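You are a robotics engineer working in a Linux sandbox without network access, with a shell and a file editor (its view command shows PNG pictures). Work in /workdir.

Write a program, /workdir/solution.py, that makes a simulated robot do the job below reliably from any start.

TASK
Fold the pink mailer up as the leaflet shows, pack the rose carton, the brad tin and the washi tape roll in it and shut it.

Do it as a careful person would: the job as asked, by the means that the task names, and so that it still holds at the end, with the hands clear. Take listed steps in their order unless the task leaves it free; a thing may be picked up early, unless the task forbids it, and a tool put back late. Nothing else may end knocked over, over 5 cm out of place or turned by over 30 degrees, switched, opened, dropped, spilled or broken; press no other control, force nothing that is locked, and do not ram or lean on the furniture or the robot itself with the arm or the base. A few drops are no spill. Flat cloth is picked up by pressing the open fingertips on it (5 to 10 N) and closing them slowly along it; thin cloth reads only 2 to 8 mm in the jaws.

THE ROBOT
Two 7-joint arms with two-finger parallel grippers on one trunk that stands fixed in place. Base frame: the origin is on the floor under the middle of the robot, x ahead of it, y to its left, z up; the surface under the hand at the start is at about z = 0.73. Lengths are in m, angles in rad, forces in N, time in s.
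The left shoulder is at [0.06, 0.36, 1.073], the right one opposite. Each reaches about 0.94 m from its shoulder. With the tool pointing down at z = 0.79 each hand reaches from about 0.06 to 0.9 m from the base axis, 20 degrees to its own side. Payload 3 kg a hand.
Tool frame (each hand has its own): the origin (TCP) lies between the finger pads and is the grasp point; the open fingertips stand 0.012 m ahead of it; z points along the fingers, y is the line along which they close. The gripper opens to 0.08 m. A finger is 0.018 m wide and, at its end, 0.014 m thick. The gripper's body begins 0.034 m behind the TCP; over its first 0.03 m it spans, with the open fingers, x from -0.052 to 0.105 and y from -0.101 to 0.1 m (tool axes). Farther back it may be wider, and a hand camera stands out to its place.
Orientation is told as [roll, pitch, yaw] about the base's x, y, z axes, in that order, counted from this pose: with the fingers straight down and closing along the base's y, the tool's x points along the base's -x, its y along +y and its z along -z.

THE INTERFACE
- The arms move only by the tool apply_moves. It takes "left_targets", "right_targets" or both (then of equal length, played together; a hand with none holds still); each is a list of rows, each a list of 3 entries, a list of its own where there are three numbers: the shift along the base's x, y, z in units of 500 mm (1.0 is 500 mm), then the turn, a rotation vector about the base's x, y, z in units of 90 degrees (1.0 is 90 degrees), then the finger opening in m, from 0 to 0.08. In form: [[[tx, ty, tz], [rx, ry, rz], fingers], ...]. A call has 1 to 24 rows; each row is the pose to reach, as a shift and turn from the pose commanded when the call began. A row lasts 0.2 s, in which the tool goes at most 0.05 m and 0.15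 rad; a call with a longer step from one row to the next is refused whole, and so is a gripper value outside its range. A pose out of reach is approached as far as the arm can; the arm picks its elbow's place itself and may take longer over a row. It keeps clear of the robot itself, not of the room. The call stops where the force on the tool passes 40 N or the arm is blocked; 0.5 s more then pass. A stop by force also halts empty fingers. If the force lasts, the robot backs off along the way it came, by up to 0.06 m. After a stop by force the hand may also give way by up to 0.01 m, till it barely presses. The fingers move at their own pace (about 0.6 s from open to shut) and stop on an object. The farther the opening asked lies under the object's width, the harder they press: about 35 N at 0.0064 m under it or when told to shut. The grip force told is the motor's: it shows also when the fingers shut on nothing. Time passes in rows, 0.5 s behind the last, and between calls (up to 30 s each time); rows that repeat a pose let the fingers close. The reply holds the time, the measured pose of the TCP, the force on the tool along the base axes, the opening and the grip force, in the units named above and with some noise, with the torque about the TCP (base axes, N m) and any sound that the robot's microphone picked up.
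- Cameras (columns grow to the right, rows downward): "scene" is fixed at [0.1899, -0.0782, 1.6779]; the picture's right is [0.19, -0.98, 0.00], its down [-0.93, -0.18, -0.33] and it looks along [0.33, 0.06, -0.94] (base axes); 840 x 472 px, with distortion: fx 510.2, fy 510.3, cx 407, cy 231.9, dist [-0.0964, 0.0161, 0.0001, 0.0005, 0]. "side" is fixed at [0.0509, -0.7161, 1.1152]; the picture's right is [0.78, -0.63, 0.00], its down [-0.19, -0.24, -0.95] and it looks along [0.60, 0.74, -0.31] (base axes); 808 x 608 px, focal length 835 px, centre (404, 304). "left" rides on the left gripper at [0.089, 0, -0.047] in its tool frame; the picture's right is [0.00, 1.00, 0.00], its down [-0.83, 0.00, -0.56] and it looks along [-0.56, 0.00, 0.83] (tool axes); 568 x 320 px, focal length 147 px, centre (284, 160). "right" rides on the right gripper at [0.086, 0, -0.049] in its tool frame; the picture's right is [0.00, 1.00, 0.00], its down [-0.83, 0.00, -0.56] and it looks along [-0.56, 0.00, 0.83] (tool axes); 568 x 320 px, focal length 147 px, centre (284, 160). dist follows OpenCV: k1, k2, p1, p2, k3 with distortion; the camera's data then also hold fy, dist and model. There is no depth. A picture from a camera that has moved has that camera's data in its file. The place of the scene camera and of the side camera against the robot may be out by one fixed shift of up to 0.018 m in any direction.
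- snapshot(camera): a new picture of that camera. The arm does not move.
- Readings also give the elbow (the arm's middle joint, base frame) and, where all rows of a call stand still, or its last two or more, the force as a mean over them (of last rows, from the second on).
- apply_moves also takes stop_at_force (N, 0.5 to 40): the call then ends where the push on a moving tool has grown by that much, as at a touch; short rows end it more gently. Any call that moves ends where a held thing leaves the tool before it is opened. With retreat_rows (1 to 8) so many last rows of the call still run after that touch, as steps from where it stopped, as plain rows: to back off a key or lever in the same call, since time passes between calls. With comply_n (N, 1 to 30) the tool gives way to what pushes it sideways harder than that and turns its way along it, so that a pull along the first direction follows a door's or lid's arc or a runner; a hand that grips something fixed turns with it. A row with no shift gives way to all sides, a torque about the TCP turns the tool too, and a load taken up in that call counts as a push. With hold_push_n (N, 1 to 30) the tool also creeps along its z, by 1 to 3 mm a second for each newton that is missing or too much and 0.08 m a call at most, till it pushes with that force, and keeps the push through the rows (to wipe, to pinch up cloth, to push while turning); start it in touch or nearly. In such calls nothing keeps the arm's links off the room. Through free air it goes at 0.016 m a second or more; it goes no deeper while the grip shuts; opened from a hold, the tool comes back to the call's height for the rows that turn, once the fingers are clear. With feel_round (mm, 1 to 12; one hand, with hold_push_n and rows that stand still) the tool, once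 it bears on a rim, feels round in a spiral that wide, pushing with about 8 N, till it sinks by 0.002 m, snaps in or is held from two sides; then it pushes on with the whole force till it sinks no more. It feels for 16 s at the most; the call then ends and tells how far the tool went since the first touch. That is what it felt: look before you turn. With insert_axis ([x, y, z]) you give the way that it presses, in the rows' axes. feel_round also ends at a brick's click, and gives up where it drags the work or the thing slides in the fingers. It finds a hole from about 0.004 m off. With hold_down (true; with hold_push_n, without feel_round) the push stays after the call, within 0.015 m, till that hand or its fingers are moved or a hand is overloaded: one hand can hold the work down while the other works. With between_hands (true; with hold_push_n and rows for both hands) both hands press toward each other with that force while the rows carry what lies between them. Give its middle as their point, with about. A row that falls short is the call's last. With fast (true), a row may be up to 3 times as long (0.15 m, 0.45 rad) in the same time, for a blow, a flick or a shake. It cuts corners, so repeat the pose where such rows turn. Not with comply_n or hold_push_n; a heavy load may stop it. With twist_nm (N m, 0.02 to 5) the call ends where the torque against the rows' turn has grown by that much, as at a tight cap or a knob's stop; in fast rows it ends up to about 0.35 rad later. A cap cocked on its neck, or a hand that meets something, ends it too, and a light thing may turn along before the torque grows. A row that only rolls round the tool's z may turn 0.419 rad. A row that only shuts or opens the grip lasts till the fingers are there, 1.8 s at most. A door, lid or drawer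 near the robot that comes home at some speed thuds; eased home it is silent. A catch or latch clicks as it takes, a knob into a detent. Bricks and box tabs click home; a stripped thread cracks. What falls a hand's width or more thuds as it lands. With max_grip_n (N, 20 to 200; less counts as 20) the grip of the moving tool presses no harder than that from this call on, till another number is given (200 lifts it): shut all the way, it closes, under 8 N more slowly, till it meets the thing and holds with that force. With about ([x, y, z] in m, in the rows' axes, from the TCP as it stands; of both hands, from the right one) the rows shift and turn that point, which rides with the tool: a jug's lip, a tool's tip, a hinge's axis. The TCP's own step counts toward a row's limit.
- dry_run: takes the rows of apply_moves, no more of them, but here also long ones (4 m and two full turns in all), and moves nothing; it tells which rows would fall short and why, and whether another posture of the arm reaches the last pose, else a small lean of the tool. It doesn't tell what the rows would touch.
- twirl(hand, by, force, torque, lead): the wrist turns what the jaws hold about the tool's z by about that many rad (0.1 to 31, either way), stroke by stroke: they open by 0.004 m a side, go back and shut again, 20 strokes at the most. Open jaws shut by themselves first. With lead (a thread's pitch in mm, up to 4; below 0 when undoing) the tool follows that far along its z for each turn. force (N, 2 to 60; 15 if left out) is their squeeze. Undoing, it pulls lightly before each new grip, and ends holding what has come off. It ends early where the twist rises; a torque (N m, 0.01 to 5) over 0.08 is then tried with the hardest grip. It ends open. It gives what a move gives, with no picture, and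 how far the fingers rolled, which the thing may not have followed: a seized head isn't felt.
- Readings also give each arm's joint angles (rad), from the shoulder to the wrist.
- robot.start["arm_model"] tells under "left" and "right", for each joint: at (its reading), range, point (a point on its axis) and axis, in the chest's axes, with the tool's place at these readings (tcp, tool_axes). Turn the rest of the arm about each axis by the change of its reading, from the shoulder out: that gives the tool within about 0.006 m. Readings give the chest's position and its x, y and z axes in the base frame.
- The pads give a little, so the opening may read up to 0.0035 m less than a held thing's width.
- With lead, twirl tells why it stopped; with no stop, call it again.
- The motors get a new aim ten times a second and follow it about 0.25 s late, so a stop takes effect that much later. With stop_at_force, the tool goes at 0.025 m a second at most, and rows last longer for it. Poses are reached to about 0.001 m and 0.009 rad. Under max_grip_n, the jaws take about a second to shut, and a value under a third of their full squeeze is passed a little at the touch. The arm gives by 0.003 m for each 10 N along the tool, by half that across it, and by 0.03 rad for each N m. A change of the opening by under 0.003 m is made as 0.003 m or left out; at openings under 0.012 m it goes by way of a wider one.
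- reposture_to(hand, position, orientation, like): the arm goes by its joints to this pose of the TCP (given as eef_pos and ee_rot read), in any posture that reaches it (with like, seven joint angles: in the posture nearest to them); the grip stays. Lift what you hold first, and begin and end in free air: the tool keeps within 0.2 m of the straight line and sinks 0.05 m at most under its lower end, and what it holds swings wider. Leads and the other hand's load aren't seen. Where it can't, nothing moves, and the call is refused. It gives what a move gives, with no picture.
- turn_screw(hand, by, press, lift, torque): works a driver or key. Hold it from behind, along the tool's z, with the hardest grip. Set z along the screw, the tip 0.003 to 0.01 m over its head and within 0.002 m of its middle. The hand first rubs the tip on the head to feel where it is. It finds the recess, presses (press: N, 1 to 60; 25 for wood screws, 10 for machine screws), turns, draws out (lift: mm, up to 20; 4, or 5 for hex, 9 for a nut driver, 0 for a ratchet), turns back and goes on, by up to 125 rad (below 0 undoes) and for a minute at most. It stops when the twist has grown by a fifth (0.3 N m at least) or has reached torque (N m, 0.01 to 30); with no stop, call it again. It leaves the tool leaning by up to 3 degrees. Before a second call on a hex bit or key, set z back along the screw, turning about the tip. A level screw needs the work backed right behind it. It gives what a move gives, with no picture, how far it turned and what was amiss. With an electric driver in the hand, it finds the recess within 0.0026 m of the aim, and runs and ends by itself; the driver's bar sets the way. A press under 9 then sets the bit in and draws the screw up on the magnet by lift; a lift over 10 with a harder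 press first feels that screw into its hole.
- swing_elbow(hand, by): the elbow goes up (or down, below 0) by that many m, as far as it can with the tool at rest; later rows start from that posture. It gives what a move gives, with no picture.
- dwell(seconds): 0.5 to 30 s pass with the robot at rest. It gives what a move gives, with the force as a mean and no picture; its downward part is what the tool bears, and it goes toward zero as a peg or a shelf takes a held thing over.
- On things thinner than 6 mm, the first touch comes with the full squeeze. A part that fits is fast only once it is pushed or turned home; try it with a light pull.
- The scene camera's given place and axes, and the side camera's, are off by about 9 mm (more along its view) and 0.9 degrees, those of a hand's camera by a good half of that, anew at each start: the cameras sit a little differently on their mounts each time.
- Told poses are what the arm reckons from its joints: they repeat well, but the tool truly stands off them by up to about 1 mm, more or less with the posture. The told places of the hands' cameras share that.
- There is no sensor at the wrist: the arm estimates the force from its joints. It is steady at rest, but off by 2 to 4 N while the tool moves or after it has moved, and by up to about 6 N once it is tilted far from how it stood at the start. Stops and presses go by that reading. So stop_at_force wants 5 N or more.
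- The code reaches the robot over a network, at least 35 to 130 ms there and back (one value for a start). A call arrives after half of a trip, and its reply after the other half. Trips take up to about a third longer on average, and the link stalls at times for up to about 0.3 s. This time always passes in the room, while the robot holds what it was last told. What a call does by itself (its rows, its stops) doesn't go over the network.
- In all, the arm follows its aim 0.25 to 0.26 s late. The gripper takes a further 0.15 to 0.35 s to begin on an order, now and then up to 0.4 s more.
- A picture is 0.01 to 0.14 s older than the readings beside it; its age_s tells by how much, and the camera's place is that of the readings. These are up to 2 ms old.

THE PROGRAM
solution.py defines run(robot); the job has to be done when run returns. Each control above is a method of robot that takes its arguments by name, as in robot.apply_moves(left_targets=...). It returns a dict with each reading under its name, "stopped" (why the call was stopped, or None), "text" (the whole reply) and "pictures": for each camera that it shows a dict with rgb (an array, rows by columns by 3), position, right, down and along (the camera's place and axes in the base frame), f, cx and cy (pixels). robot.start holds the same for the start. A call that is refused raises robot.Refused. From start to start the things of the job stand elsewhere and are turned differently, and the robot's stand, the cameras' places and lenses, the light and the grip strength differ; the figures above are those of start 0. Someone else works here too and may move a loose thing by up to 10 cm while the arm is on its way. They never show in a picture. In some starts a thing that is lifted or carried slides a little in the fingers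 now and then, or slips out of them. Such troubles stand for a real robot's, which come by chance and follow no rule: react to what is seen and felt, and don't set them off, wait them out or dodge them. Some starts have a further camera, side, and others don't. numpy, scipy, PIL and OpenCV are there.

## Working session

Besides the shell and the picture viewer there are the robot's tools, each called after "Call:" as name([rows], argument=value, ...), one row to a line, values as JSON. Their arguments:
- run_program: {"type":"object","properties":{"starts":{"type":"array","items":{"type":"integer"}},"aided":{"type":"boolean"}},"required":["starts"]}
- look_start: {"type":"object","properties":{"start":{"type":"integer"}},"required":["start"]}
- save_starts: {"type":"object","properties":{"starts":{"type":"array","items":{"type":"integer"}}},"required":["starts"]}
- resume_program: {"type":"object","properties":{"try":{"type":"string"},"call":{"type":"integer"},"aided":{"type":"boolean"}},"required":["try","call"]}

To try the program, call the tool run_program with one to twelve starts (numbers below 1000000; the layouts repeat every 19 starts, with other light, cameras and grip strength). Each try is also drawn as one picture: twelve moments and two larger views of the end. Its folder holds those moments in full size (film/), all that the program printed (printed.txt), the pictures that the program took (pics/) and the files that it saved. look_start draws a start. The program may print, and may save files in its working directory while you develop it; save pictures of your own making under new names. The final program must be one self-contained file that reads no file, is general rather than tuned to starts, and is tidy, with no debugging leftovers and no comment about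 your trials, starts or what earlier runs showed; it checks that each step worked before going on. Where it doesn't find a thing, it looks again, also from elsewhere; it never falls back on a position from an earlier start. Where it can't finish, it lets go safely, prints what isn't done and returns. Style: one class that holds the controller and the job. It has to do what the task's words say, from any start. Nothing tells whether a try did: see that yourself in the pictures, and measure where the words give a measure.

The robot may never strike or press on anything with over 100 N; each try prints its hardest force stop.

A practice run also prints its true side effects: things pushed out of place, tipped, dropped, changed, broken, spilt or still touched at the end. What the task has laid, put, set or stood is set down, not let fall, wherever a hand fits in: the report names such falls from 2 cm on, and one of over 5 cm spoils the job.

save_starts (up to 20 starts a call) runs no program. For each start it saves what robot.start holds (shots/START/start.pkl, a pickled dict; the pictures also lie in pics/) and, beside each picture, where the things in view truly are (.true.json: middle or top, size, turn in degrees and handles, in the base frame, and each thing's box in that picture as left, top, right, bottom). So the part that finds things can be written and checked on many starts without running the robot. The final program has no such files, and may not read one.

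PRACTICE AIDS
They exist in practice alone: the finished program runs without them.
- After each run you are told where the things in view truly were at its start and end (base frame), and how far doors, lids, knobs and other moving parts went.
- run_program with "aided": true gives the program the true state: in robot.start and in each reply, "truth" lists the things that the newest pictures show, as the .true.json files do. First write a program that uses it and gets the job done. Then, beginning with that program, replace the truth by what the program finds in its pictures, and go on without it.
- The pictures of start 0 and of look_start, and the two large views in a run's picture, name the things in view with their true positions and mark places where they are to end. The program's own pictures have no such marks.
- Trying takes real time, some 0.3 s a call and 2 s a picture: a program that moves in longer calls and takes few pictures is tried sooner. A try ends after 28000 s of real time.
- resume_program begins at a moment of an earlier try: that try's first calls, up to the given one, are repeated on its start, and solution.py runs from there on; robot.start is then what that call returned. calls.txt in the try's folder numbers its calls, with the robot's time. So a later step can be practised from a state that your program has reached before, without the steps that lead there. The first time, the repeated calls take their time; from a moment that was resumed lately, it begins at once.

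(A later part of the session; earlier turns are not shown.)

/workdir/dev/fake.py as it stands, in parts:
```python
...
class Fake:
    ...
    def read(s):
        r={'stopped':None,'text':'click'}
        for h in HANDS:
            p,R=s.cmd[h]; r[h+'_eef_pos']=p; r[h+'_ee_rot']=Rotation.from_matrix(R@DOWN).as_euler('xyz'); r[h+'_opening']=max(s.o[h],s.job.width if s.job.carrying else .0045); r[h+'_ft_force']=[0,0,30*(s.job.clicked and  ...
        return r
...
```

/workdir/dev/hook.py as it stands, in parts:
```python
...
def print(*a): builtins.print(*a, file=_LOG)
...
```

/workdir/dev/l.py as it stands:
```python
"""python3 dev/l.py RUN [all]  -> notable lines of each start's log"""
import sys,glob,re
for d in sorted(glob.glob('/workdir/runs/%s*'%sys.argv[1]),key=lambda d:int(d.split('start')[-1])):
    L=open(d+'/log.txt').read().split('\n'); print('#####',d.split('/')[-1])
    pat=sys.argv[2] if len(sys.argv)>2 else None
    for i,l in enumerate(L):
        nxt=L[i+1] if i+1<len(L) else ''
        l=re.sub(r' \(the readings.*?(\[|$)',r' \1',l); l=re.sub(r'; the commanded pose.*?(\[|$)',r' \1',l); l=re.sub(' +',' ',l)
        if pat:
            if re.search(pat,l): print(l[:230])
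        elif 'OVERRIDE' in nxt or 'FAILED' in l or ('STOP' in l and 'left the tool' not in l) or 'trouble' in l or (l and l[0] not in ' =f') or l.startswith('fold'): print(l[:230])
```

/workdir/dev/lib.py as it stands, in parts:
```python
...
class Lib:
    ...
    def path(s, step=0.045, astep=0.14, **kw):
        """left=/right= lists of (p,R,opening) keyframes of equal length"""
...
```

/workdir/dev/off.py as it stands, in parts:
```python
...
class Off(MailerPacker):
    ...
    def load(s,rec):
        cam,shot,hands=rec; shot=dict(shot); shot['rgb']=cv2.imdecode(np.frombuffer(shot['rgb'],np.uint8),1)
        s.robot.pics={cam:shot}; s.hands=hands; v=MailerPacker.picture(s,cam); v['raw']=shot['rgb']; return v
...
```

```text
truly, at the start (base frame, m): pink mailer middle [0.561, -0.198, 0.731], turned -61.0 degrees; rose carton middle [0.611, 0.267, 0.746], turned 56.0 degrees; pink mailer inside top [0.564, -0.196, 0.733], turned -61.0 degrees; brad tin middle [0.68, 0.209, 0.746], turned 50.0 degrees; washi tape roll middle [0.748, 0.151, 0.746], turned 50.0 degrees; pink mailer front wall middle [0.493, -0.236, 0.731], turned to 0.0 degrees (shut 90.0, open 0.0); pink mailer right front ear middle [0.543, -0.325, 0.731], turned to -0.0 degrees (shut 90.0, open 0.0); pink mailer right outer wall middle [0.614, -0.295, 0.731], turned to -0.0 degrees (shut 90.0, open 0.0); pink mailer left front ear middle [0.445, -0.146, 0.731], turned to -0.0 degrees (shut 90.0, open 0.0); pink mailer back wall middle [0.629, -0.161, 0.731], turned to -0.0 degrees (shut 90.0, open 0.0); pink mailer left outer wall middle [0.508, -0.102, 0.731], turned to -0.0 degrees (shut 90.0, open 0.0); pink mailer right wall top middle [0.628, -0.321, 0.731], turned to -0.0 degrees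 (shut 90.0, open 0.0); pink mailer right back ear middle [0.677, -0.251, 0.731], turned to 0.0 degrees (shut 90.0, open 0.0); pink mailer left wall top middle [0.494, -0.076, 0.731], turned to -0.0 degrees (shut 90.0, open 0.0); pink mailer left back ear middle [0.579, -0.072, 0.731], turned to 0.0 degrees (shut 90.0, open 0.0); pink mailer right inner wall middle [0.642, -0.347, 0.731], turned to -0.0 degrees (shut 90.0, open 0.0)
truly, at the end (base frame, m): pink mailer middle [0.501, -0.092, 0.732], turned -93.0 degrees; rose carton middle [0.524, -0.054, 0.744], turned 177.0 degrees; pink mailer inside top [0.505, -0.092, 0.733], turned -93.0 degrees; brad tin middle [0.524, -0.115, 0.743], turned 44.0 degrees; washi tape roll middle [0.485, -0.094, 0.743], turned 45.0 degrees; pink mailer right wall top middle [0.496, -0.172, 0.785], turned to 89.7 degrees (shut 90.0, open 0.0); pink mailer left wall top middle [0.506, -0.012, 0.784], turned to 94.9 degrees (shut 90.0, open 0.0); pink mailer right outer wall middle [0.496, -0.175, 0.758], turned to 89.5 degrees (shut 90.0, open 0.0); pink mailer left outer wall middle [0.506, -0.008, 0.758], turned to 89.5 degrees (shut 90.0, open 0.0); pink mailer right lid wing middle [0.498, -0.159, 0.764], turned to 103.3 degrees (shut 90.0, open 0.0); pink mailer right inner wall middle [0.496, -0.168, 0.759], turned to 89.5 degrees (shut 90.0, open 0.0); pink mailer left lid wing middle [0.506, -0.02, 0.764], turned to 91.8 degrees (shut 90.0, open 0.0); pink mailer left front ear middle [0.476, -0.01, 0.757], turned to 89.4 degrees (shut 90.0, open 0.0); pink mailer right back ear middle [0.525, -0.173, 0.756], turned to 89.4 degrees (shut 90.0, open 0.0); pink mailer left inner wall middle [0.506, -0.015, 0.758], turned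 to 84.3 degrees (shut 90.0, open 0.0); pink mailer right front ear middle [0.467, -0.17, 0.757], turned to 89.4 degrees (shut 90.0, open 0.0)
truly, parts that move: pink mailer front wall turns from 90 (shut) to 0 (open) degrees: 0 at the start, -0.1 to 146 on the way, 89.6 at the end; pink mailer right front ear turns from 90 (shut) to 0 (open) degrees: -0 at the start, -24.8 to 116.1 on the way, 89.4 at the end; pink mailer right outer wall turns from 90 (shut) to 0 (open) degrees: -0 at the start, -0.3 to 90.8 on the way, 89.5 at the end; pink mailer left front ear turns from 90 (shut) to 0 (open) degrees: -0 at the start, -24.8 to 113.3 on the way, 89.4 at the end; pink mailer back wall turns from 90 (shut) to 0 (open) degrees: -0 at the start, -0.1 to 149 on the way, 90.5 at the end; pink mailer left outer wall turns from 90 (shut) to 0 (open) degrees: -0 at the start, -0 to 90.4 on the way, 89.5 at the end; pink mailer right wall top turns from 90 (shut) to 0 (open) degrees: -0 at the start, -0 to 99 on the way, 89.7 at the end; pink mailer right back ear turns from 90 (shut) to 0 (open) degrees: 0 at the start, -11.7 to 116.2 on the way, 89.4 at the end
The mailer is folded, packed and shut.

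start 135: the program ran to its end; ended at 882 s after 601 calls; force stops 1, the hardest at 40 N; side effects: none; picture: runs/072_start135/film.png
truly, at the start (base frame, m): pink mailer middle [0.393, -0.012, 0.731], turned -97.0 degrees; rose carton middle [0.567, 0.254, 0.746], turned -95.0 degrees; pink mailer inside top [0.397, -0.012, 0.733], turned -97.0 degrees; brad tin middle [0.479, 0.271, 0.746], turned -101.0 degrees; washi tape roll middle [0.39, 0.288, 0.746], turned -101.0 degrees; small project board middle [0.479, 0.271, 0.733], turned -101.0 degrees; mailer leaflet middle [0.778, 0.091, 0.863], turned -95.0 degrees; pink mailer tuck flap middle [0.618, -0.04, 0.731], turned to -0.0 degrees (shut 90.0, open 0.0); pink mailer lid middle [0.546, -0.031, 0.731], turned to -0.0 degrees (shut 90.0, open 0.0); pink mailer left lid wing middle [0.558, 0.059, 0.731], turned to 0.0 degrees (shut 90.0, open 0.0); pink mailer left inner wall middle [0.414, 0.156, 0.731], turned to -0.0 degrees (shut 90.0, open 0.0); pink mailer right lid wing middle [0.535, -0.122, 0.731], turned to 0.0 degrees (shut 90.0, open 0.0); pink mailer back wall middle [0.47, -0.022, 0.731], turned to -0.0 degrees (shut 90.0, open 0.0); pink mailer left wall top middle [0.41, 0.127, 0.731], turned to -0.0 degrees (shut 90.0, open 0.0); pink mailer left back ear middle [0.481, 0.08, 0.731], turned to 0.0 degrees (shut 90.0, open 0.0); pink mailer right back ear middle [0.456, -0.123, 0.731], turned to 0.0 degrees (shut 90.0, open 0.0)
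truly, at the end (base frame, m): pink mailer middle [0.472, -0.057, 0.732], turned -90.0 degrees; rose carton middle [0.49, -0.017, 0.744], turned 1.0 degrees; pink mailer inside top [0.476, -0.057, 0.733], turned -90.0 degrees; brad tin middle [0.496, -0.081, 0.743], turned -103.0 degrees; washi tape roll middle [0.455, -0.06, 0.743], turned -102.0 degrees; pink mailer left wall top middle [0.472, 0.023, 0.784], turned to 94.9 degrees (shut 90.0, open 0.0); pink mailer right wall top middle [0.473, -0.137, 0.785], turned to 89.7 degrees (shut 90.0, open 0.0); pink mailer left outer wall middle [0.472, 0.027, 0.758], turned to 89.5 degrees (shut 90.0, open 0.0); pink mailer right outer wall middle [0.473, -0.14, 0.758], turned to 89.5 degrees (shut 90.0, open 0.0); pink mailer left lid wing middle [0.473, 0.014, 0.763], turned to 92.2 degrees (shut 90.0, open 0.0); pink mailer left inner wall middle [0.472, 0.02, 0.758], turned to 84.3 degrees (shut 90.0, open 0.0); pink mailer right inner wall middle [0.473, -0.133, 0.759], turned to 89.5 degrees (shut 90.0, open 0.0); pink mailer left front ear middle [0.443, 0.023, 0.757], turned to 89.4 degrees (shut 90.0, open 0.0); pink mailer right lid wing middle [0.473, -0.124, 0.764], turned to 103.3 degrees (shut 90.0, open 0.0); pink mailer right front ear middle [0.443, -0.137, 0.757], turned to 89.4 degrees (shut 90.0, open 0.0); pink mailer left back ear middle [0.501, 0.023, 0.756], turned to 89.4 degrees (shut 90.0, open 0.0)
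truly, parts that move: pink mailer tuck flap turns from 90 (shut) to 0 (open) degrees: -0 at the start, -0 to 113.6 on the way, 88 at the end; pink mailer lid turns from 90 (shut) to 0 (open) degrees: -0 at the start, -65.8 to 91.5 on the way, 91.5 at the end; pink mailer left lid wing turns from 90 (shut) to 0 (open) degrees: 0 at the start, -2 to 172 on the way, 92.2 at the end; pink mailer left inner wall turns from 90 (shut) to 0 (open) degrees: -0 at the start, -0 to 106.6 on the way, 84.3 at the end; pink mailer right lid wing turns from 90 (shut) to 0 (open) degrees: 0 at the start, -0.6 to 172 on the way, 103.3 at the end; pink mailer back wall turns from 90 (shut) to 0 (open) degrees: -0 at the start, -0 to 149.9 on the way, 91.2 at the end; pink mailer left wall top turns from 90 (shut) to 0 (open) degrees: -0 at the start, -0 to 98.9 on the way, 94.9 at the end; pink mailer left back ear turns from 90 (shut) to 0 (open) degrees: 0 at the start, -28.9 to 113.3 on the way, 89.4 at the end
The mailer is folded, packed and shut.

start 136: the program ran to its end; ended at 760 s after 581 calls; force stops 0; side effects: none; picture: runs/072_start136/film.png
truly, at the start (base frame, m): pink mailer middle [0.376, -0.172, 0.731], turned -69.0 degrees; rose carton middle [0.463, 0.205, 0.746], turned 60.0 degrees; pink mailer inside top [0.379, -0.171, 0.733], turned -69.0 degrees; brad tin middle [0.536, 0.151, 0.746], turned 54.0 degrees; washi tape roll middle [0.608, 0.098, 0.746], turned 54.0 degrees; pink mailer right lid wing middle [0.553, -0.202, 0.731], turned to 0.0 degrees (shut 90.0, open 0.0); pink mailer right back ear middle [0.484, -0.241, 0.731], turned to 0.0 degrees (shut 90.0, open 0.0); pink mailer right inner wall middle [0.436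, -0.33, 0.731], turned to -0.0 degrees (shut 90.0, open 0.0); pink mailer right wall top middle [0.426, -0.303, 0.731], turned to -0.0 degrees (shut 90.0, open 0.0); small project board middle [0.536, 0.151, 0.733], turned 54.0 degrees; pink mailer right outer wall middle [0.415, -0.275, 0.731], turned to -0.0 degrees (shut 90.0, open 0.0); pink mailer lid middle [0.52, -0.117, 0.731], turned to -0.0 degrees (shut 90.0, open 0.0); mailer leaflet middle [0.813, -0.111, 0.863], turned -91.0 degrees; pink mailer tuck flap middle [0.588, -0.092, 0.731], turned to -0.0 degrees (shut 90.0, open 0.0); pink mailer back wall middle [0.449, -0.145, 0.731], turned to -0.0 degrees (shut 90.0, open 0.0); pink mailer right front ear middle [0.341, -0.295, 0.731], turned to -0.0 degrees (shut 90.0, open 0.0)
truly, at the end (base frame, m): pink mailer middle [0.465, -0.205, 0.731], turned -89.0 degrees; rose carton middle [0.481, 0.18, 0.746], turned 61.0 degrees; pink mailer inside top [0.469, -0.205, 0.733], turned -89.0 degrees; brad tin middle [0.537, 0.15, 0.746], turned 54.0 degrees; washi tape roll middle [0.608, 0.098, 0.746], turned 54.0 degrees; pink mailer left lid wing middle [0.554, -0.113, 0.818], turned to -1.5 degrees (shut 90.0, open 0.0); pink mailer right lid wing middle [0.555, -0.295, 0.818], turned to -1.0 degrees (shut 90.0, open 0.0); pink mailer left wall top middle [0.464, -0.125, 0.785], turned to 90.1 degrees (shut 90.0, open 0.0); pink mailer right wall top middle [0.465, -0.285, 0.785], turned to 89.3 degrees (shut 90.0, open 0.0); pink mailer left outer wall middle [0.464, -0.121, 0.758], turned to 89.5 degrees (shut 90.0, open 0.0); pink mailer right outer wall middle [0.465, -0.289, 0.758], turned to 89.5 degrees (shut 90.0, open 0.0); pink mailer left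 inner wall middle [0.464, -0.129, 0.759], turned to 89.1 degrees (shut 90.0, open 0.0); pink mailer right inner wall middle [0.465, -0.281, 0.759], turned to 89.9 degrees (shut 90.0, open 0.0); pink mailer left back ear middle [0.493, -0.125, 0.757], turned to 89.4 degrees (shut 90.0, open 0.0); pink mailer left front ear middle [0.434, -0.125, 0.757], turned to 89.4 degrees (shut 90.0, open 0.0); pink mailer right front ear middle [0.436, -0.285, 0.757], turned to 89.4 degrees (shut 90.0, open 0.0)
truly, parts that move: pink mailer right lid wing turns from 90 (shut) to 0 (open) degrees: 0 at the start, -1.1 to 0.2 on the way, -1 at the end; pink mailer right back ear turns from 90 (shut) to 0 (open) degrees: 0 at the start, -12.3 to 116.7 on the way, 89.4 at the end; pink mailer right inner wall turns from 90 (shut) to 0 (open) degrees: -0 at the start, -0 to 109.4 on the way, 89.9 at the end; pink mailer right wall top turns from 90 (shut) to 0 (open) degrees: -0 at the start, -0 to 99 on the way, 89.3 at the end; pink mailer right outer wall turns from 90 (shut) to 0 (open) degrees: -0 at the start, -0 to 90.7 on the way, 89.5 at the end; pink mailer lid turns from 90 (shut) to 0 (open) degrees: -0 at the start, -65.3 to 41.2 on the way, -46.9 at the end; pink mailer tuck flap turns from 90 (shut) to 0 (open) degrees: -0 at the start, -0 to 5.3 on the way, 1.2 at the end; pink mailer back wall turns from 90 (shut) to 0 (open) degrees: -0 at the start, -0 to 149.8 on the way, 89.3 at the end
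Not done: could not pack the rose carton

start 137: the program ran to its end; ended at 1031 s after 780 calls; force stops 0; side effects: swap board was pushed out of place; picture: runs/072_start137/film.png
truly, at the start (base frame, m): pink mailer middle [0.571, -0.229, 0.731], turned 133.0 degrees; rose carton middle [0.667, 0.041, 0.746], turned 173.0 degrees; pink mailer inside top [0.568, -0.231, 0.733], turned 133.0 degrees; brad tin middle [0.687, 0.129, 0.746], turned 167.0 degrees; washi tape roll middle [0.706, 0.217, 0.746], turned 167.0 degrees; pink mailer back wall middle [0.514, -0.282, 0.731], turned to -0.0 degrees (shut 90.0, open 0.0); pink mailer front wall middle [0.628, -0.175, 0.731], turned to 0.0 degrees (shut 90.0, open 0.0); pink mailer left outer wall middle [0.647, -0.309, 0.731], turned to -0.0 degrees (shut 90.0, open 0.0); pink mailer left back ear middle [0.586, -0.356, 0.731], turned to 0.0 degrees (shut 90.0, open 0.0); pink mailer left front ear middle [0.697, -0.251, 0.731], turned to -0.0 degrees (shut 90.0, open 0.0); pink mailer left wall top middle [0.667, -0.33, 0.731], turned to -0.0 degrees (shut 90.0, open 0.0); pink mailer right outer wall middle [0.496, -0.149, 0.731], turned to -0.0 degrees (shut 90.0, open 0.0); pink mailer right back ear middle [0.445, -0.207, 0.731], turned to 0.0 degrees (shut 90.0, open 0.0); pink mailer right front ear middle [0.557, -0.102, 0.731], turned to -0.0 degrees (shut 90.0, open 0.0); pink mailer left inner wall middle [0.687, -0.352, 0.731], turned to -0.0 degrees (shut 90.0, open 0.0); pink mailer lid middle [0.459, -0.335, 0.731], turned to -0.0 degrees (shut 90.0, open 0.0)
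truly, at the end (base frame, m): pink mailer middle [0.481, -0.23, 0.731], turned -90.0 degrees; rose carton middle [0.501, -0.191, 0.743], turned 180.0 degrees; pink mailer inside top [0.485, -0.23, 0.733], turned -90.0 degrees; brad tin middle [0.508, -0.252, 0.743], turned 147.0 degrees; washi tape roll middle [0.725, 0.29, 0.746], turned 147.0 degrees; pink mailer right lid wing middle [0.571, -0.322, 0.818], turned to -1.3 degrees (shut 90.0, open 0.0); pink mailer left lid wing middle [0.571, -0.14, 0.818], turned to -1.2 degrees (shut 90.0, open 0.0); pink mailer left wall top middle [0.481, -0.15, 0.785], turned to 89.8 degrees (shut 90.0, open 0.0); pink mailer right wall top middle [0.481, -0.311, 0.785], turned to 89.6 degrees (shut 90.0, open 0.0); pink mailer left outer wall middle [0.481, -0.147, 0.758], turned to 89.5 degrees (shut 90.0, open 0.0); pink mailer right outer wall middle [0.481, -0.314, 0.758], turned to 89.5 degrees (shut 90.0, open 0.0); pink mailer left inner wall middle [0.481, -0.154, 0.759], turned to 89.4 degrees (shut 90.0, open 0.0); pink mailer right inner wall middle [0.481, -0.307, 0.759], turned to 89.6 degrees (shut 90.0, open 0.0); pink mailer left front ear middle [0.452, -0.15, 0.757], turned to 89.4 degrees (shut 90.0, open 0.0); pink mailer right front ear middle [0.451, -0.31, 0.757], turned to 89.4 degrees (shut 90.0, open 0.0); pink mailer left back ear middle [0.511, -0.15, 0.757], turned to 89.4 degrees (shut 90.0, open 0.0)
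truly, parts that move: pink mailer back wall turns from 90 (shut) to 0 (open) degrees: -0 at the start, -0 to 149.9 on the way, 89.3 at the end; pink mailer front wall turns from 90 (shut) to 0 (open) degrees: 0 at the start, 0 to 145.8 on the way, 89.2 at the end; pink mailer left outer wall turns from 90 (shut) to 0 (open) degrees: -0 at the start, -0.1 to 90.4 on the way, 89.5 at the end; pink mailer left back ear turns from 90 (shut) to 0 (open) degrees: 0 at the start, -29 to 113.5 on the way, 89.4 at the end; pink mailer left front ear turns from 90 (shut) to 0 (open) degrees: -0 at the start, -24.3 to 110.6 on the way, 89.4 at the end; pink mailer left wall top turns from 90 (shut) to 0 (open) degrees: -0 at the start, -0 to 99 on the way, 89.8 at the end; pink mailer right outer wall turns from 90 (shut) to 0 (open) degrees: -0 at the start, -0.1 to 90.7 on the way, 89.5 at the end; pink mailer right back ear turns from 90 (shut) to 0 (open) degrees: 0 at the start, -12.8 to 115.6 on the way, 89.4 at the end
Not done: could not pack the washi tape roll
```

```bash
cd /workdir; python3 dev/l.py 072 'While|STOP(?!.*left the tool)|LIMIT|FAILED|thud' | cut -c1-220; echo; grep -A200 'pack the rose' runs/072_start136/log.txt | cut -c1-260 | head -70
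```

```text
##### 072_start120
 #368 t=530 roll_side_in 1.4s q=0.42 FAILED [ 495. -180. -90.] tilt 1 moved [-0.6 0. -0.2] err [ 0.6 -0. 0.2] | | 
While trying to roll the left wall in: the mailer is not seen as expected
##### 072_start123
 #31 LIMIT right j4 0.09 [turn_blank:934 stand_back:790]
 #32 LIMIT right j4 0.09 [turn_blank:934 stand_back:793 swing_to:342]
 #33 LIMIT right j4 0.09 [turn_blank:934 stand_back:793 swing_to:353]
 #284 STOP stopped in row 1 (left hand): the force on the tool passed its limit at 40 N [roll_side_in:1171 square_walls:1127 bear_down:292]
While trying to roll the right wall in: stopped in row 1 (left hand): the force on the tool passed its limit at 40 N 
##### 072_start124
##### 072_start127
While trying to pack the washi tape roll: the jaws did not close on the washi tape roll
##### 072_start128
##### 072_start129
 #31 LIMIT right j4 0.09 [turn_blank:934 stand_back:790]
 #32 LIMIT right j4 0.09 [turn_blank:934 stand_back:793 swing_to:342]
 #33 LIMIT right j4 0.09 [turn_blank:934 stand_back:793 swing_to:353]
##### 072_start131
 #9 LIMIT right j4 0.09 [find_blank:1645 find_blank:678]
 #23 LIMIT right j4 0.02 [turn_blank:928 drive:918]
While trying to pack the rose carton: stopped in row 5 (left hand): the held thing left the tool 
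##### 072_start133
##### 072_start134
##### 072_start135
 #27 STOP stopped in row 13 (left hand): the force on the tool passed its limit at 40 N [turn_blank:930 feel_table:804]
While trying to turn the blank: stopped in row 13 (left hand): the force on the tool passed its limit at 40 N 
While trying to pack the rose carton: stopped in row 15 (left hand): the held thing left the tool 
##### 072_start136
 #9 LIMIT right j4 0.08 [find_blank:1645 find_blank:678]
 #398 STOP stopped in row 4 (left hand): the force on the tool changed by as much as was asked [pack:1332 stow:1304 pick_up:1264 lower:283]
While trying to pack the rose carton: the fingers did not get down beside the rose carton
 #430 STOP stopped in row 3 (left hand): the force on the tool changed by as much as was asked [pack:1332 stow:1304 pick_up:1264 lower:283]
While trying to pack the rose carton: the fingers did not get down beside the rose carton
 #462 STOP stopped in row 3 (left hand): the force on the tool changed by as much as was asked [pack:1332 stow:1304 pick_up:1264 lower:283]
While trying to pack the rose carton: the fingers did not get down beside the rose carton
 #494 STOP stopped in row 4 (left hand): the force on the tool changed by as much as was asked [pack:1332 stow:1304 pick_up:1264 lower:283]
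While trying to pack the rose carton: the fingers did not get down beside the rose carton
 #526 STOP stopped in row 4 (left hand): the force on the tool changed by as much as was asked [pack:1332 stow:1304 pick_up:1264 lower:283]
While trying to pack the rose carton: the fingers did not get down beside the rose carton
 #558 STOP stopped in row 3 (left hand): the force on the tool changed by as much as was asked [pack:1332 stow:1304 pick_up:1264 lower:283]
While trying to pack the rose carton: the fingers did not get down beside the rose carton
##### 072_start137
While trying to pack the washi tape roll: the washi tape roll was not found
While trying to pack the washi tape roll: the washi tape roll was not found
While trying to pack the washi tape roll: the washi tape roll was not found
While trying to pack the washi tape roll: the washi tape roll was not found
While trying to pack the washi tape roll: the washi tape roll was not found
While trying to pack the washi tape roll: the washi tape roll was not found

== #381 t=570 pack the rose carton
  #386 spot 400 roll err[1.4, -0.0, -0.0, 0.0] carton err[2.9, -0.0, 0.0, 0.5] tin err[2.0, 0.4, -0.0, 0.0]
  #392 spot 280 tin err[0.1, 2.1, -0.0, 0.0] carton err[1.0, 0.7, -1.0, 0.5]
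  #396 spot 280 tin err[0.6, 2.0, -0.0, 0.0] carton err[1.4, 0.6, -1.0, 0.5]
   #398 STOP stopped in row 4 (left hand): the force on the tool changed by as much as was asked; the commanded pose now lies on the row's line, as far along as th [pack:1332 stow:1304 pick_up:1264 lower:283]
While trying to pack the rose carton: the fingers did not get down beside the rose carton
   peek trouble #401 [-0.2 -0.3  1.4] 0 fro 89 bac 89 lid -47 RFear 89 RBear 89 Rout 90 Rtop 89 Rinn 90 [1. 1. 2.] [ 0.  2. -1.]
  #413 t=599 recover 0.3s q=0.80  [ 465. -205.  -89.]  moved [-0.2 -0.3  1.4] err [ 0.6 -0.2 -0.9] |  | 
== #417 t=603 pack the rose carton
  #422 spot 400 roll err[1.4, 0.1, -0.0, 0.0] carton err[2.4, 0.7, -1.0, 0.5] tin err[1.8, 0.3, -0.0, 0.0]
  #428 spot 280 tin err[0.4, 1.6, -0.0, 0.0] carton err[1.3, 0.6, -1.0, 0.5]
   #430 STOP stopped in row 3 (left hand): the force on the tool changed by as much as was asked; the commanded pose now lies on the row's line, as far along as th [pack:1332 stow:1304 pick_up:1264 lower:283]
While trying to pack the rose carton: the fingers did not get down beside the rose carton
   peek trouble #433 [-0.6  0.2  0.9] 0 fro 89 bac 89 lid -47 RFear 89 RBear 89 Rout 90 Rtop 89 Rinn 90 [0. 0. 1.] [1. 2. 0.]
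  #445 t=629 recover 0.2s q=0.84  [ 465. -205.  -89.]  moved [-0.6  0.2  0.9] err [ 0.7 -0.  -0.9] |  | 
== #449 t=633 pack the rose carton
  #454 spot 400 roll err[1.6, -0.4, -0.0, 0.0] carton err[2.5, 0.6, -1.0, 0.5] tin err[2.4, 0.1, -0.0, 0.0]
  #460 spot 280 tin err[1.0, 1.9, -0.0, 0.0] carton err[1.4, 1.0, -1.0, 0.5]
   #462 STOP stopped in row 3 (left hand): the force on the tool changed by as much as was asked; the commanded pose now lies on the row's line, as far along as th [pack:1332 stow:1304 pick_up:1264 lower:283]
While trying to pack the rose carton: the fingers did not get down beside the rose carton
   peek trouble #465 [-0.7  0.   0.9] 0 fro 89 bac 89 lid -47 RFear 89 RBear 89 Rout 90 Rtop 89 Rinn 90 [0. 0. 1.] [ 1.  1. -1.]
  #477 t=660 recover 0.2s q=0.83  [ 465. -205.  -89.]  moved [-0.7  0.   0.9] err [ 0.6 -0.5 -0.8] |  | 
== #481 t=664 pack the rose carton
  #486 spot 400 roll err[1.5, -0.1, -0.0, 0.0] carton err[2.5, 0.5, -1.0, 0.5] tin err[2.6, -0.1, -0.0, 0.0]
  #492 spot 280 tin err[1.1, 1.3, -0.0, 0.0] carton err[1.2, 0.4, -1.0, 0.5]
   #494 STOP stopped in row 4 (left hand): the force on the tool changed by as much as was asked; the commanded pose now lies on the row's line, as far along as th [pack:1332 stow:1304 pick_up:1264 lower:283]
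While trying to pack the rose carton: the fingers did not get down beside the rose carton
   peek trouble #497 [-0.6  0.5  0.8] 0 fro 89 bac 89 lid -47 RFear 89 RBear 89 Rout 90 Rtop 89 Rinn 90 [0. 0. 1.] [ 0.  2. -0.]
  #509 t=690 recover 0.3s q=0.82  [ 465. -205.  -89.]  moved [-0.6  0.5  0.8] err [ 0.6 -0.2 -0.9] |  | 
== #513 t=693 pack the rose carton
  #518 spot 400 roll err[1.6, -0.2, -0.0, 0.0] carton err[2.5, 0.8, -1.0, 0.5] tin err[1.7, 0.2, -0.0, 0.0]
  #524 spot 280 tin err[0.3, 1.4, -0.0, 0.0] carton err[1.4, 0.6, -1.0, 0.5]
   #526 STOP stopped in row 4 (left hand): the force on the tool changed by as much as was asked; the commanded pose now lies on the row's line, as far along as th [pack:1332 stow:1304 pick_up:1264 lower:283]
While trying to pack the rose carton: the fingers did not get down beside the rose carton
   peek trouble #529 [-0.6  0.2  0.9] 0 fro 89 bac 89 lid -47 RFear 89 RBear 89 Rout 90 Rtop 89 Rinn 90 [ 1. -0.  3.] [0. 2. 0.]
  #541 t=719 recover 0.2s q=0.86  [ 465. -205.  -89.]  moved [-0.6  0.2  0.9] err [ 0.7 -0.6 -0.8] |  | 
== #545 t=723 pack the rose carton
  #550 spot 400 roll err[1.5, -0.3, -0.0, 0.0] carton err[2.5, 0.6, -1.0, 0.5] tin err[1.8, 0.8, -0.0, 0.0]
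  #556 spot 280 tin err[0.4, 2.3, -0.0, 0.0] carton err[1.6, 0.6, -1.0, 0.5]
   #558 STOP stopped in row 3 (left hand): the force on the tool changed by as much as was asked; the commanded pose now lies on the row's line, as far along as th [pack:1332 stow:1304 pick_up:1264 lower:283]
While trying to pack the rose carton: the fingers did not get down beside the rose carton
   peek trouble #561 [-0.7  0.6  0.8] 0 fro 89 bac 89 lid -47 RFear 89 RBear 89 Rout 90 Rtop 89 Rinn 90 [1. 0. 1.] [ 0.  2. -1.]
  #573 t=749 recover 0.2s q=0.85  [ 465. -205.  -89.]  moved [-0.7  0.6  0.8] err [ 0.7 -0.3 -0.9] |  | 
== #577 t=753 pack the rose carton
Not done: could not pack the rose carton
```

```bash
cd /workdir; grep -A200 'pack the rose' runs/072_start137/log.txt | cut -c1-260 | head -110
```

```text
== #394 t=603 pack the rose carton
  #399 spot 400 carton err[-0.4, 0.5, -3.0, 0.5] tin err[0.4, 0.7, 0.0, 0.0] MISSING ['washi tape roll']
  #405 spot 280 tin err[0.7, -0.0, 0.0, 0.0] carton err[1.2, -0.4, 2.0, 0.5]
  #414 t=627 set_down 0.2s q=0.74  [ 481. -230.  -90.]  moved [ 0.8  0.  -0. ] err [ 1.3  0.1 -0.4] |  | 
  #427 spot 200 carton err[-0.1, -0.1, 0.0, 0.5] in[-38.  18.]
  #430 t=646 pack 0.2s q=0.74  [ 481. -230.  -90.]  moved [-1.3 -0.1  0.4] err [ 0.1  0.3 -0.3] |  | 
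== #430 t=646 pack the brad tin
  #436 spot 280 tin err[0.7, 0.3, 0.0, 0.0] MISSING ['washi tape roll']
  #445 t=668 set_down 0.2s q=0.75  [ 481. -230.  -90.]  moved [-0.1 -0.3  0.3] err [ 1.3  0.1 -0.4] |  | 
  #455 spot 200 carton err[-0.1, 0.2, 0.0, 0.5] in[-39.  18.] tin err[-0.0, 1.1, 0.0, 0.0] in[21. 26.]
  #458 t=682 pack 0.2s q=0.74  [ 481. -230.  -90.]  moved [-1.3 -0.1  0.4] err [-0.2  0.  -0.3] |  | 
== #458 t=682 pack the washi tape roll
  #463 spot 400  MISSING ['washi tape roll']
  #468 spot 400 carton err[-0.1, 0.2, 0.0, 0.5] in[-39.  20.] tin err[0.1, 1.3, 0.0, 0.0] in[21. 27.]
  #473 spot 400  MISSING ['rose carton']
  #478 spot 400 
  #483 spot 400 
  #488 spot 400 
  #493 spot 400 carton err[-0.2, 0.2, 0.0, 0.5] in[-39.  20.] tin err[-0.7, 0.9, 0.0, 0.0] in[21. 27.]
While trying to pack the washi tape roll: the washi tape roll was not found
   peek trouble #496 [ 0.2 -0.   0.3] 0 fro 89 lid -47 LFear 89 Ltop 90 RFear 89 RBear 89 Rout 90 Rtop 90 Rinn 90 [ 1. -0. -1.] [2. 1. 0.]
  #507 t=738 recover 0.2s q=0.74  [ 481. -230.  -90.]  moved [ 0.2 -0.   0.3] err [-0.8  0.1 -0.3] |  | 
== #511 t=742 pack the washi tape roll
  #516 spot 400  MISSING ['washi tape roll']
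  #521 spot 400 carton err[0.1, 0.2, 0.0, 0.5] in[-39.  21.] tin err[0.3, 1.2, 0.0, 0.0] in[21. 28.]
  #526 spot 400  MISSING ['rose carton']
  #531 spot 400 
  #536 spot 400 
  #541 spot 400 
  #546 spot 400 carton err[-0.3, 0.1, 0.0, 0.5] in[-39.  20.] tin err[-0.7, 0.9, 0.0, 0.0] in[21. 27.]
While trying to pack the washi tape roll: the washi tape roll was not found
   peek trouble #549 [ 0.8 -0.1  0.3] 0 fro 89 lid -47 LFear 89 Ltop 90 RFear 89 RBear 89 Rout 90 Rtop 90 Rinn 90 [-1. -0. -1.] [ 1.  2. -2.]
  #560 t=792 recover 0.2s q=0.77  [ 481. -230.  -90.]  moved [ 0.8 -0.1  0.3] err [-0.6  0.3 -0.3] |  | 
== #564 t=796 pack the washi tape roll
  #569 spot 400  MISSING ['washi tape roll']
  #574 spot 400 carton err[0.0, 0.2, 0.0, 0.5] in[-39.  20.] tin err[-0.1, 1.0, 0.0, 0.0] in[21. 28.]
  #579 spot 400  MISSING ['rose carton']
  #584 spot 400 
  #589 spot 400 
  #594 spot 400 
  #599 spot 400 carton err[-0.1, 0.2, 0.0, 0.5] in[-39.  20.] tin err[-0.6, 0.9, 0.0, 0.0] in[21. 27.]
While trying to pack the washi tape roll: the washi tape roll was not found
   peek trouble #602 [ 0.6 -0.3  0.3] 0 fro 89 lid -47 LFear 89 Ltop 90 RFear 89 RBear 89 Rout 90 Rtop 90 Rinn 90 [ 2.  0. -2.] [1. 1. 1.]
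  #613 t=850 recover 0.2s q=0.79  [ 481. -230.  -90.]  moved [ 0.6 -0.3  0.3] err [-0.9  0.  -0.2] |  | 
== #617 t=854 pack the washi tape roll
  #622 spot 400  MISSING ['washi tape roll']
  #627 spot 400 carton err[-0.2, 0.6, 0.0, 0.5] in[-40.  21.] tin err[0.1, 1.4, 0.0, 0.0] in[21. 28.]
  #632 spot 400  MISSING ['rose carton']
  #637 spot 400 
  #642 spot 400 
  #647 spot 400 
  #652 spot 400 carton err[0.1, 0.0, 0.0, 0.5] in[-39.  21.] tin err[-0.5, 0.7, 0.0, 0.0] in[21. 27.]
While trying to pack the washi tape roll: the washi tape roll was not found
   peek trouble #655 [ 0.9 -0.   0.2] 0 fro 89 lid -47 LFear 89 Ltop 90 RFear 89 RBear 89 Rout 90 Rtop 90 Rinn 90 [-1. -1. -3.] [ 2.  1. -0.]
  #666 t=906 recover 0.3s q=0.81  [ 481. -230.  -90.]  moved [ 0.9 -0.   0.2] err [-0.7 -0.3 -0.2] |  | 
== #670 t=910 pack the washi tape roll
  #675 spot 400  MISSING ['washi tape roll']
  #680 spot 400 carton err[-0.1, 0.1, 0.0, 0.5] in[-40.  21.] tin err[0.0, 1.3, 0.0, 0.0] in[20. 28.]
  #685 spot 400  MISSING ['rose carton']
  #690 spot 400 
  #695 spot 400 
  #700 spot 400 
  #705 spot 400 carton err[-0.3, 0.2, 0.0, 0.5] in[-40.  20.] tin err[-0.7, 1.1, 0.0, 0.0] in[21. 27.]
While trying to pack the washi tape roll: the washi tape roll was not found
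   peek trouble #708 [0.7 0.3 0.2] 0 fro 89 lid -47 LFear 89 Ltop 90 RFear 89 RBear 89 Rout 90 Rtop 90 Rinn 90 [-0.  2. -1.] [ 0.  0. -2.]
  #719 t=964 recover 0.3s q=0.90  [ 481. -230.  -90.]  moved [0.7 0.3 0.2] err [-0.7  0.1 -0.3] |  | 
== #723 t=968 pack the washi tape roll
  #728 spot 400  MISSING ['washi tape roll']
  #733 spot 400 carton err[0.0, 0.2, 0.0, 0.5] in[-39.  21.] tin err[0.1, 1.1, 0.0, 0.0] in[21. 28.]
  #738 spot 400  MISSING ['rose carton']
  #743 spot 400 
  #748 spot 400 
  #753 spot 400 
  #758 spot 400 carton err[-0.1, -0.1, 0.0, 0.5] in[-39.  20.] tin err[-0.6, 0.9, 0.0, 0.0] in[21. 27.]
While trying to pack the washi tape roll: the washi tape roll was not found
   peek trouble #761 [ 0.7 -0.1  0.3] 0 fro 89 lid -47 LFear 89 Ltop 90 RFear 89 RBear 89 Rout 90 Rtop 90 Rinn 90 [ 1.  1. -2.] [ 1.  2. -2.]
  #772 t=1020 recover 0.3s q=0.75  [ 481. -230.  -90.]  moved [ 0.7 -0.1  0.3] err [-0.7  0.2 -0.3] |  | 
== #776 t=1024 pack the washi tape roll
Not done: could not pack the washi tape roll
```

```bash
cd /workdir; cat > /tmp/sp.py <<'EOF'
exec(open('/workdir/dev/off.py').read())
ims=[]
for f in sys.argv[1:]:
    d=pickle.load(open(glob.glob('/workdir/runs/'+f)[0],'rb')); cam,shot,hands=d['shots'][0]
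    im=cv2.imdecode(np.frombuffer(shot['rgb'],np.uint8),1)[...,::-1]; ims.append(cv2.resize(im,None,fx=1.5,fy=1.5,interpolation=cv2.INTER_CUBIC))
    print(f,d['middle'],d['size'],d['found'],d['truth'] and d['truth']['things'])
if len(ims)%2: ims.append(ims[0]*0)
cv2.imwrite('/tmp/w.png',np.vstack([np.hstack(ims[i:i+2]) for i in range(0,len(ims),2)]))
EOF
python3 /tmp/sp.py 072_start137/spot_0399.pkl 072_start137/spot_0436.pkl 072_start137/spot_0463.pkl 072_start136/spot_0386.pkl 072_start136/spot_0392.pkl 072_start136/spot_0396.pkl; grep -n '' runs/072_start136/calls.txt | sed -n 425,436p | cut -c1-200
```

```text
072_start137/spot_0399.pkl [686.2 127.3] 400 {'rose carton': array([625.6, 139.5, 150. ,   6. ]), 'brad tin': array([675.4, 214.7,   0. ,   6. ])} {'rose carton': array([626., 139., 153.,  16.,   0.]), 'brad tin': array([675., 214., 147.,  16.,   0.]), 'washi tape roll': array([725., 290., 147.,  16.,   0.])}
072_start137/spot_0436.pkl [675.7 214.    0.    6. ] 280 {'brad tin': array([675.7, 214.3,   0. ,   6. ])} {'rose carton': array([ 501., -192., -180.,   13.,    0.]), 'brad tin': array([675., 214., 147.,  16.,   0.]), 'washi tape roll': array([725., 290., 147.,  16.,   0.])}
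072_start137/spot_0463.pkl [686.2 127.3] 400 {} {'rose carton': array([ 501., -191.,  180.,   13.,    0.]), 'brad tin': array([ 508., -252.,  147.,   13.,    0.]), 'washi tape roll': array([725., 290., 147.,  16.,   0.])}
072_start136/spot_0386.pkl [541.6 136.9] 400 {'washi tape roll': array([609.4,  98. ,   0. ,   6. ]), 'rose carton': array([465.9, 205. ,  60. ,   6. ]), 'brad tin': array([538. , 151.4,   0. ,   6. ])} {'rose carton': array([463., 205.,  60.,  16.,   0.]), 'brad tin': array([536., 151.,  54.,  16.,   0.]), 'washi tape roll': array([608.,  98.,  54.,  16.,   0.])}
072_start136/spot_0392.pkl [465.9 205.   60.    6. ] 280 {'brad tin': array([536.1, 153.1,   0. ,   6. ]), 'rose carton': array([482. , 180.7,  60. ,   6. ])} {'rose carton': array([481., 180.,  61.,  16.,   0.]), 'brad tin': array([536., 151.,  54.,  16.,   0.]), 'washi tape roll': array([608.,  98.,  54.,  16.,   0.])}
072_start136/spot_0396.pkl [482.  180.7  60.    6. ] 280 {'brad tin': array([536.6, 153. ,   0. ,   6. ]), 'rose carton': array([482.4, 180.6,  60. ,   6. ])} {'rose carton': array([481., 180.,  61.,  16.,   0.]), 'brad tin': array([536., 151.,  54.,  16.,   0.]), 'washi tape roll': array([608.,  98.,  54.,  16.,   0.])}
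425:425 611.5 s apply_moves
426:426 611.6 s snapshot
427:427 612.4 s snapshot
428:428 612.6 s snapshot
429:429 613.6 s apply_moves
430:430 614.9 s apply_moves
431:431 615.0 s snapshot
432:432 615.1 s snapshot
433:433 615.2 s snapshot
434:434 616.1 s apply_moves
435:435 618.9 s apply_moves
436:436 619.7 s apply_moves
```

View /tmp/w.png

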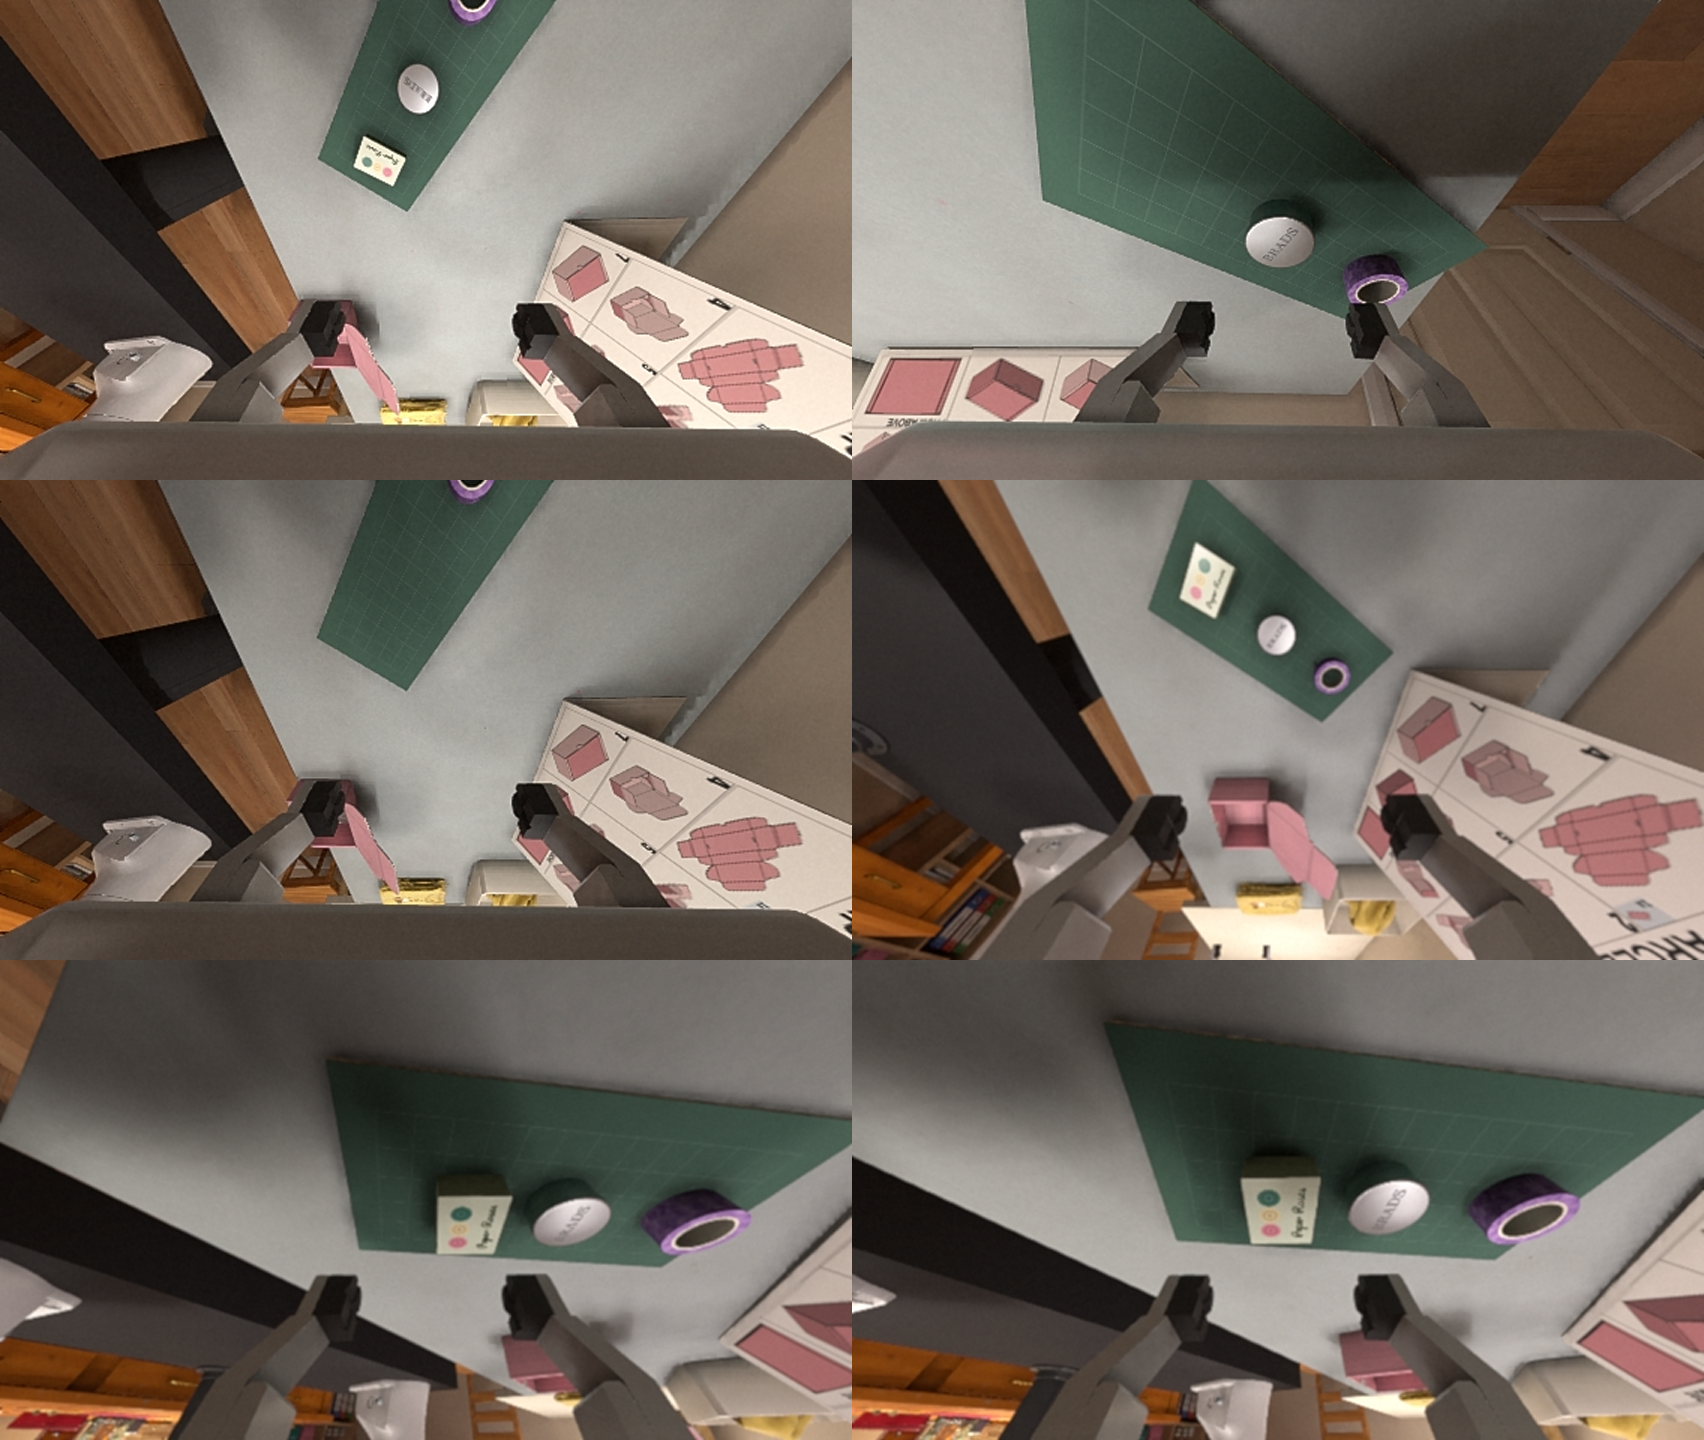

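```bash
cd /workdir; grep -B200 'pack the rose' runs/072_start137/log.txt | cut -c1-200 | head -30; python3 - <<'EOF'
import glob,cv2,numpy as np,os
P=sorted(glob.glob('/workdir/runs/072_start137/pics/*_scene.png'))
print(len(P))
ims=[]
for p in P[:12]:
    im=cv2.imread(p); im=cv2.resize(im[:400,100:700],None,fx=.9,fy=.9); cv2.putText(im,os.path.basename(p),(5,20),0,.7,(0,0,255),2); ims.append(im)
cv2.imwrite('/tmp/w.png',np.vstack([np.hstack(ims[i:i+3]) for i in range(0,12,3)]))
EOF
```

```text
found [ 570.3 -227.9 -227.1] q=0.97 1s [ 571. -229. -227.] {'left': [-0.7, 4.7, -4.6, 0.2, 0.4, 0.3], 'right': [2.4, -0.9, 6.8, -0.3, 0.7, 0.1], 'scene': [-0.7, 4.8, 0.1, -0.3, 0.3, 0.7]} [686.2 127.3
== #18 t=23 turn the blank
  #26 t=32 turn_blank 0.2s q=0.94  [ 571. -229. -227.]  moved [ 0.7 -1.1  0.1] err [-0.6  1.1 -0. ] |  | 
  #37 t=52 turn_blank 0.3s q=0.98  [ 515. -210. -179.]  moved [0. 0. 1.] err [-1.1  1.1 -0.7] |  | 
== #37 t=52 raise the front wall
  #44 t=60 raise_front 0.3s q=0.88  [ 515. -210. -179.]  moved [ 1.1 -1.1  0.7] err [-1.6  1.  -0.7] | fro 0 | 
  #77 t=115 raise_front 0.3s q=0.97  [ 515. -210. -179.]  moved [ 1.6 -1.   0.7] err [-0.9  0.9 -0.6] | fro 6 | 
== #77 t=115 raise the front wall
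  #84 t=122 raise_front 0.2s q=0.89  [ 515. -210. -179.]  moved [ 0.9 -0.9  0.6] err [-1.3  1.1 -0.6] | fro 6 | 
  #120 t=179 raise_front 0.3s q=0.90  [ 515. -210. -179.]  moved [1.3 0.4 0.6] err [-0.4  0.8 -0.5] | fro 76 | 
== #120 t=179 raise the back wall
  #125 t=182 raise_back 0.2s q=0.90  [ 515. -210. -179.]  moved [ 0.4 -0.8  0.5] err [-0.4  0.7 -0.5] |  | 
  #152 t=221 measure 0.3s q=0.75  [ 516. -210. -179.]  moved [ 1.4 -0.7  0.5] err [-0.9  0.4 -0.5] |  | LFear -10+5
  #165 t=245 measure 0.5s q=0.70  [ 516. -211. -179.]  moved [ 1.4 -1.7  0.5] err [-1.2  1.1 -0.5] | bac 29 | LFear -10+5
  #185 t=288 raise_back 0.5s q=0.86  [ 514. -214. -178.]  moved [-0.8 -4.1  1.5] err [-1.2  1.3 -0.2] | bac 81 lid -41 | LFear -10+4
== #185 t=288 fold the right ears in
  #190 t=294 hold_front 0.3s q=0.81  [ 514. -214. -178.]  moved [ 1.2 -1.3  0.2] err [-0.7  1.6 -0.2] | fro 76 | lid -41+4
  #198 t=305 carry 0.2s q=0.79  [496. -60. -90.]  moved [ 1.  0. -0.] err [-0.2  0.9 -0.1] |  | 
  #212 t=342 fold_ears 0.3s q=0.79  [496. -60. -90.]  moved [ 0.2 -0.9  0.1] err [-0.   1.4 -0.1] | RFear 87 RBear 83 bac 72 | RFear 87+4 RBear 83+7
== #212 t=342 fold the left ears in
  #221 t=354 hold_front 0.3s q=0.82  [496. -60. -90.]  moved [ 0.  -1.4  0.1] err [-1.   1.5 -0.1] | fro 77 | RFear 87+5
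  #228 t=361 carry 0.2s q=0.88  [496. -60. -90.]  moved [ 1.  -1.5  0.1] err [-0.4  1.9 -0.3] |  | RFear 87+5
  #242 t=397 fold_ears 0.3s q=0.86  [496. -59. -90.]  moved [ 0.4 -0.9  0.3] err [-0.2  0.9 -0.3] | LFear 85 LBear 84 bac 72 | RFear 87+5
== #242 t=397 raise the left wall
  #247 t=400 carry 0.2s q=0.90  [496. -59. -90.]  moved [ 0.2 -0.9  0.3] err [-0.5  1.3 -0.3] |  | RFear 87+5
  #263 t=424 raise_side 0.2s q=0.86  [497. -60. -90.]  moved [ 1.5 -2.3  0.3] err [-0.9  1.9 -0.5] | Lout 41 | RFear 87+5
== #263 t=424 raise the right wall
  #272 t=436 hold_front 0.3s q=0.87  [496. -60. -90.]  moved [-0.1 -1.9  0.5] err [-0.4  1.3 -0.2] | fro 77 | RFear 87+4
  #279 t=443 carry 0.2s q=0.86  [497. -61. -92.]  moved [ 1.4 -2.3 -1.8] err [-0.5  0.7  0.1] |  | RFear 87+5
  #295 t=466 raise_side 0.3s q=0.83  [496. -61. -92.]  moved [-0.5 -0.7 -0.1] err [ 0.3  1.3 -0.1] | Rtop 1 | Rtop 1-5
94
```

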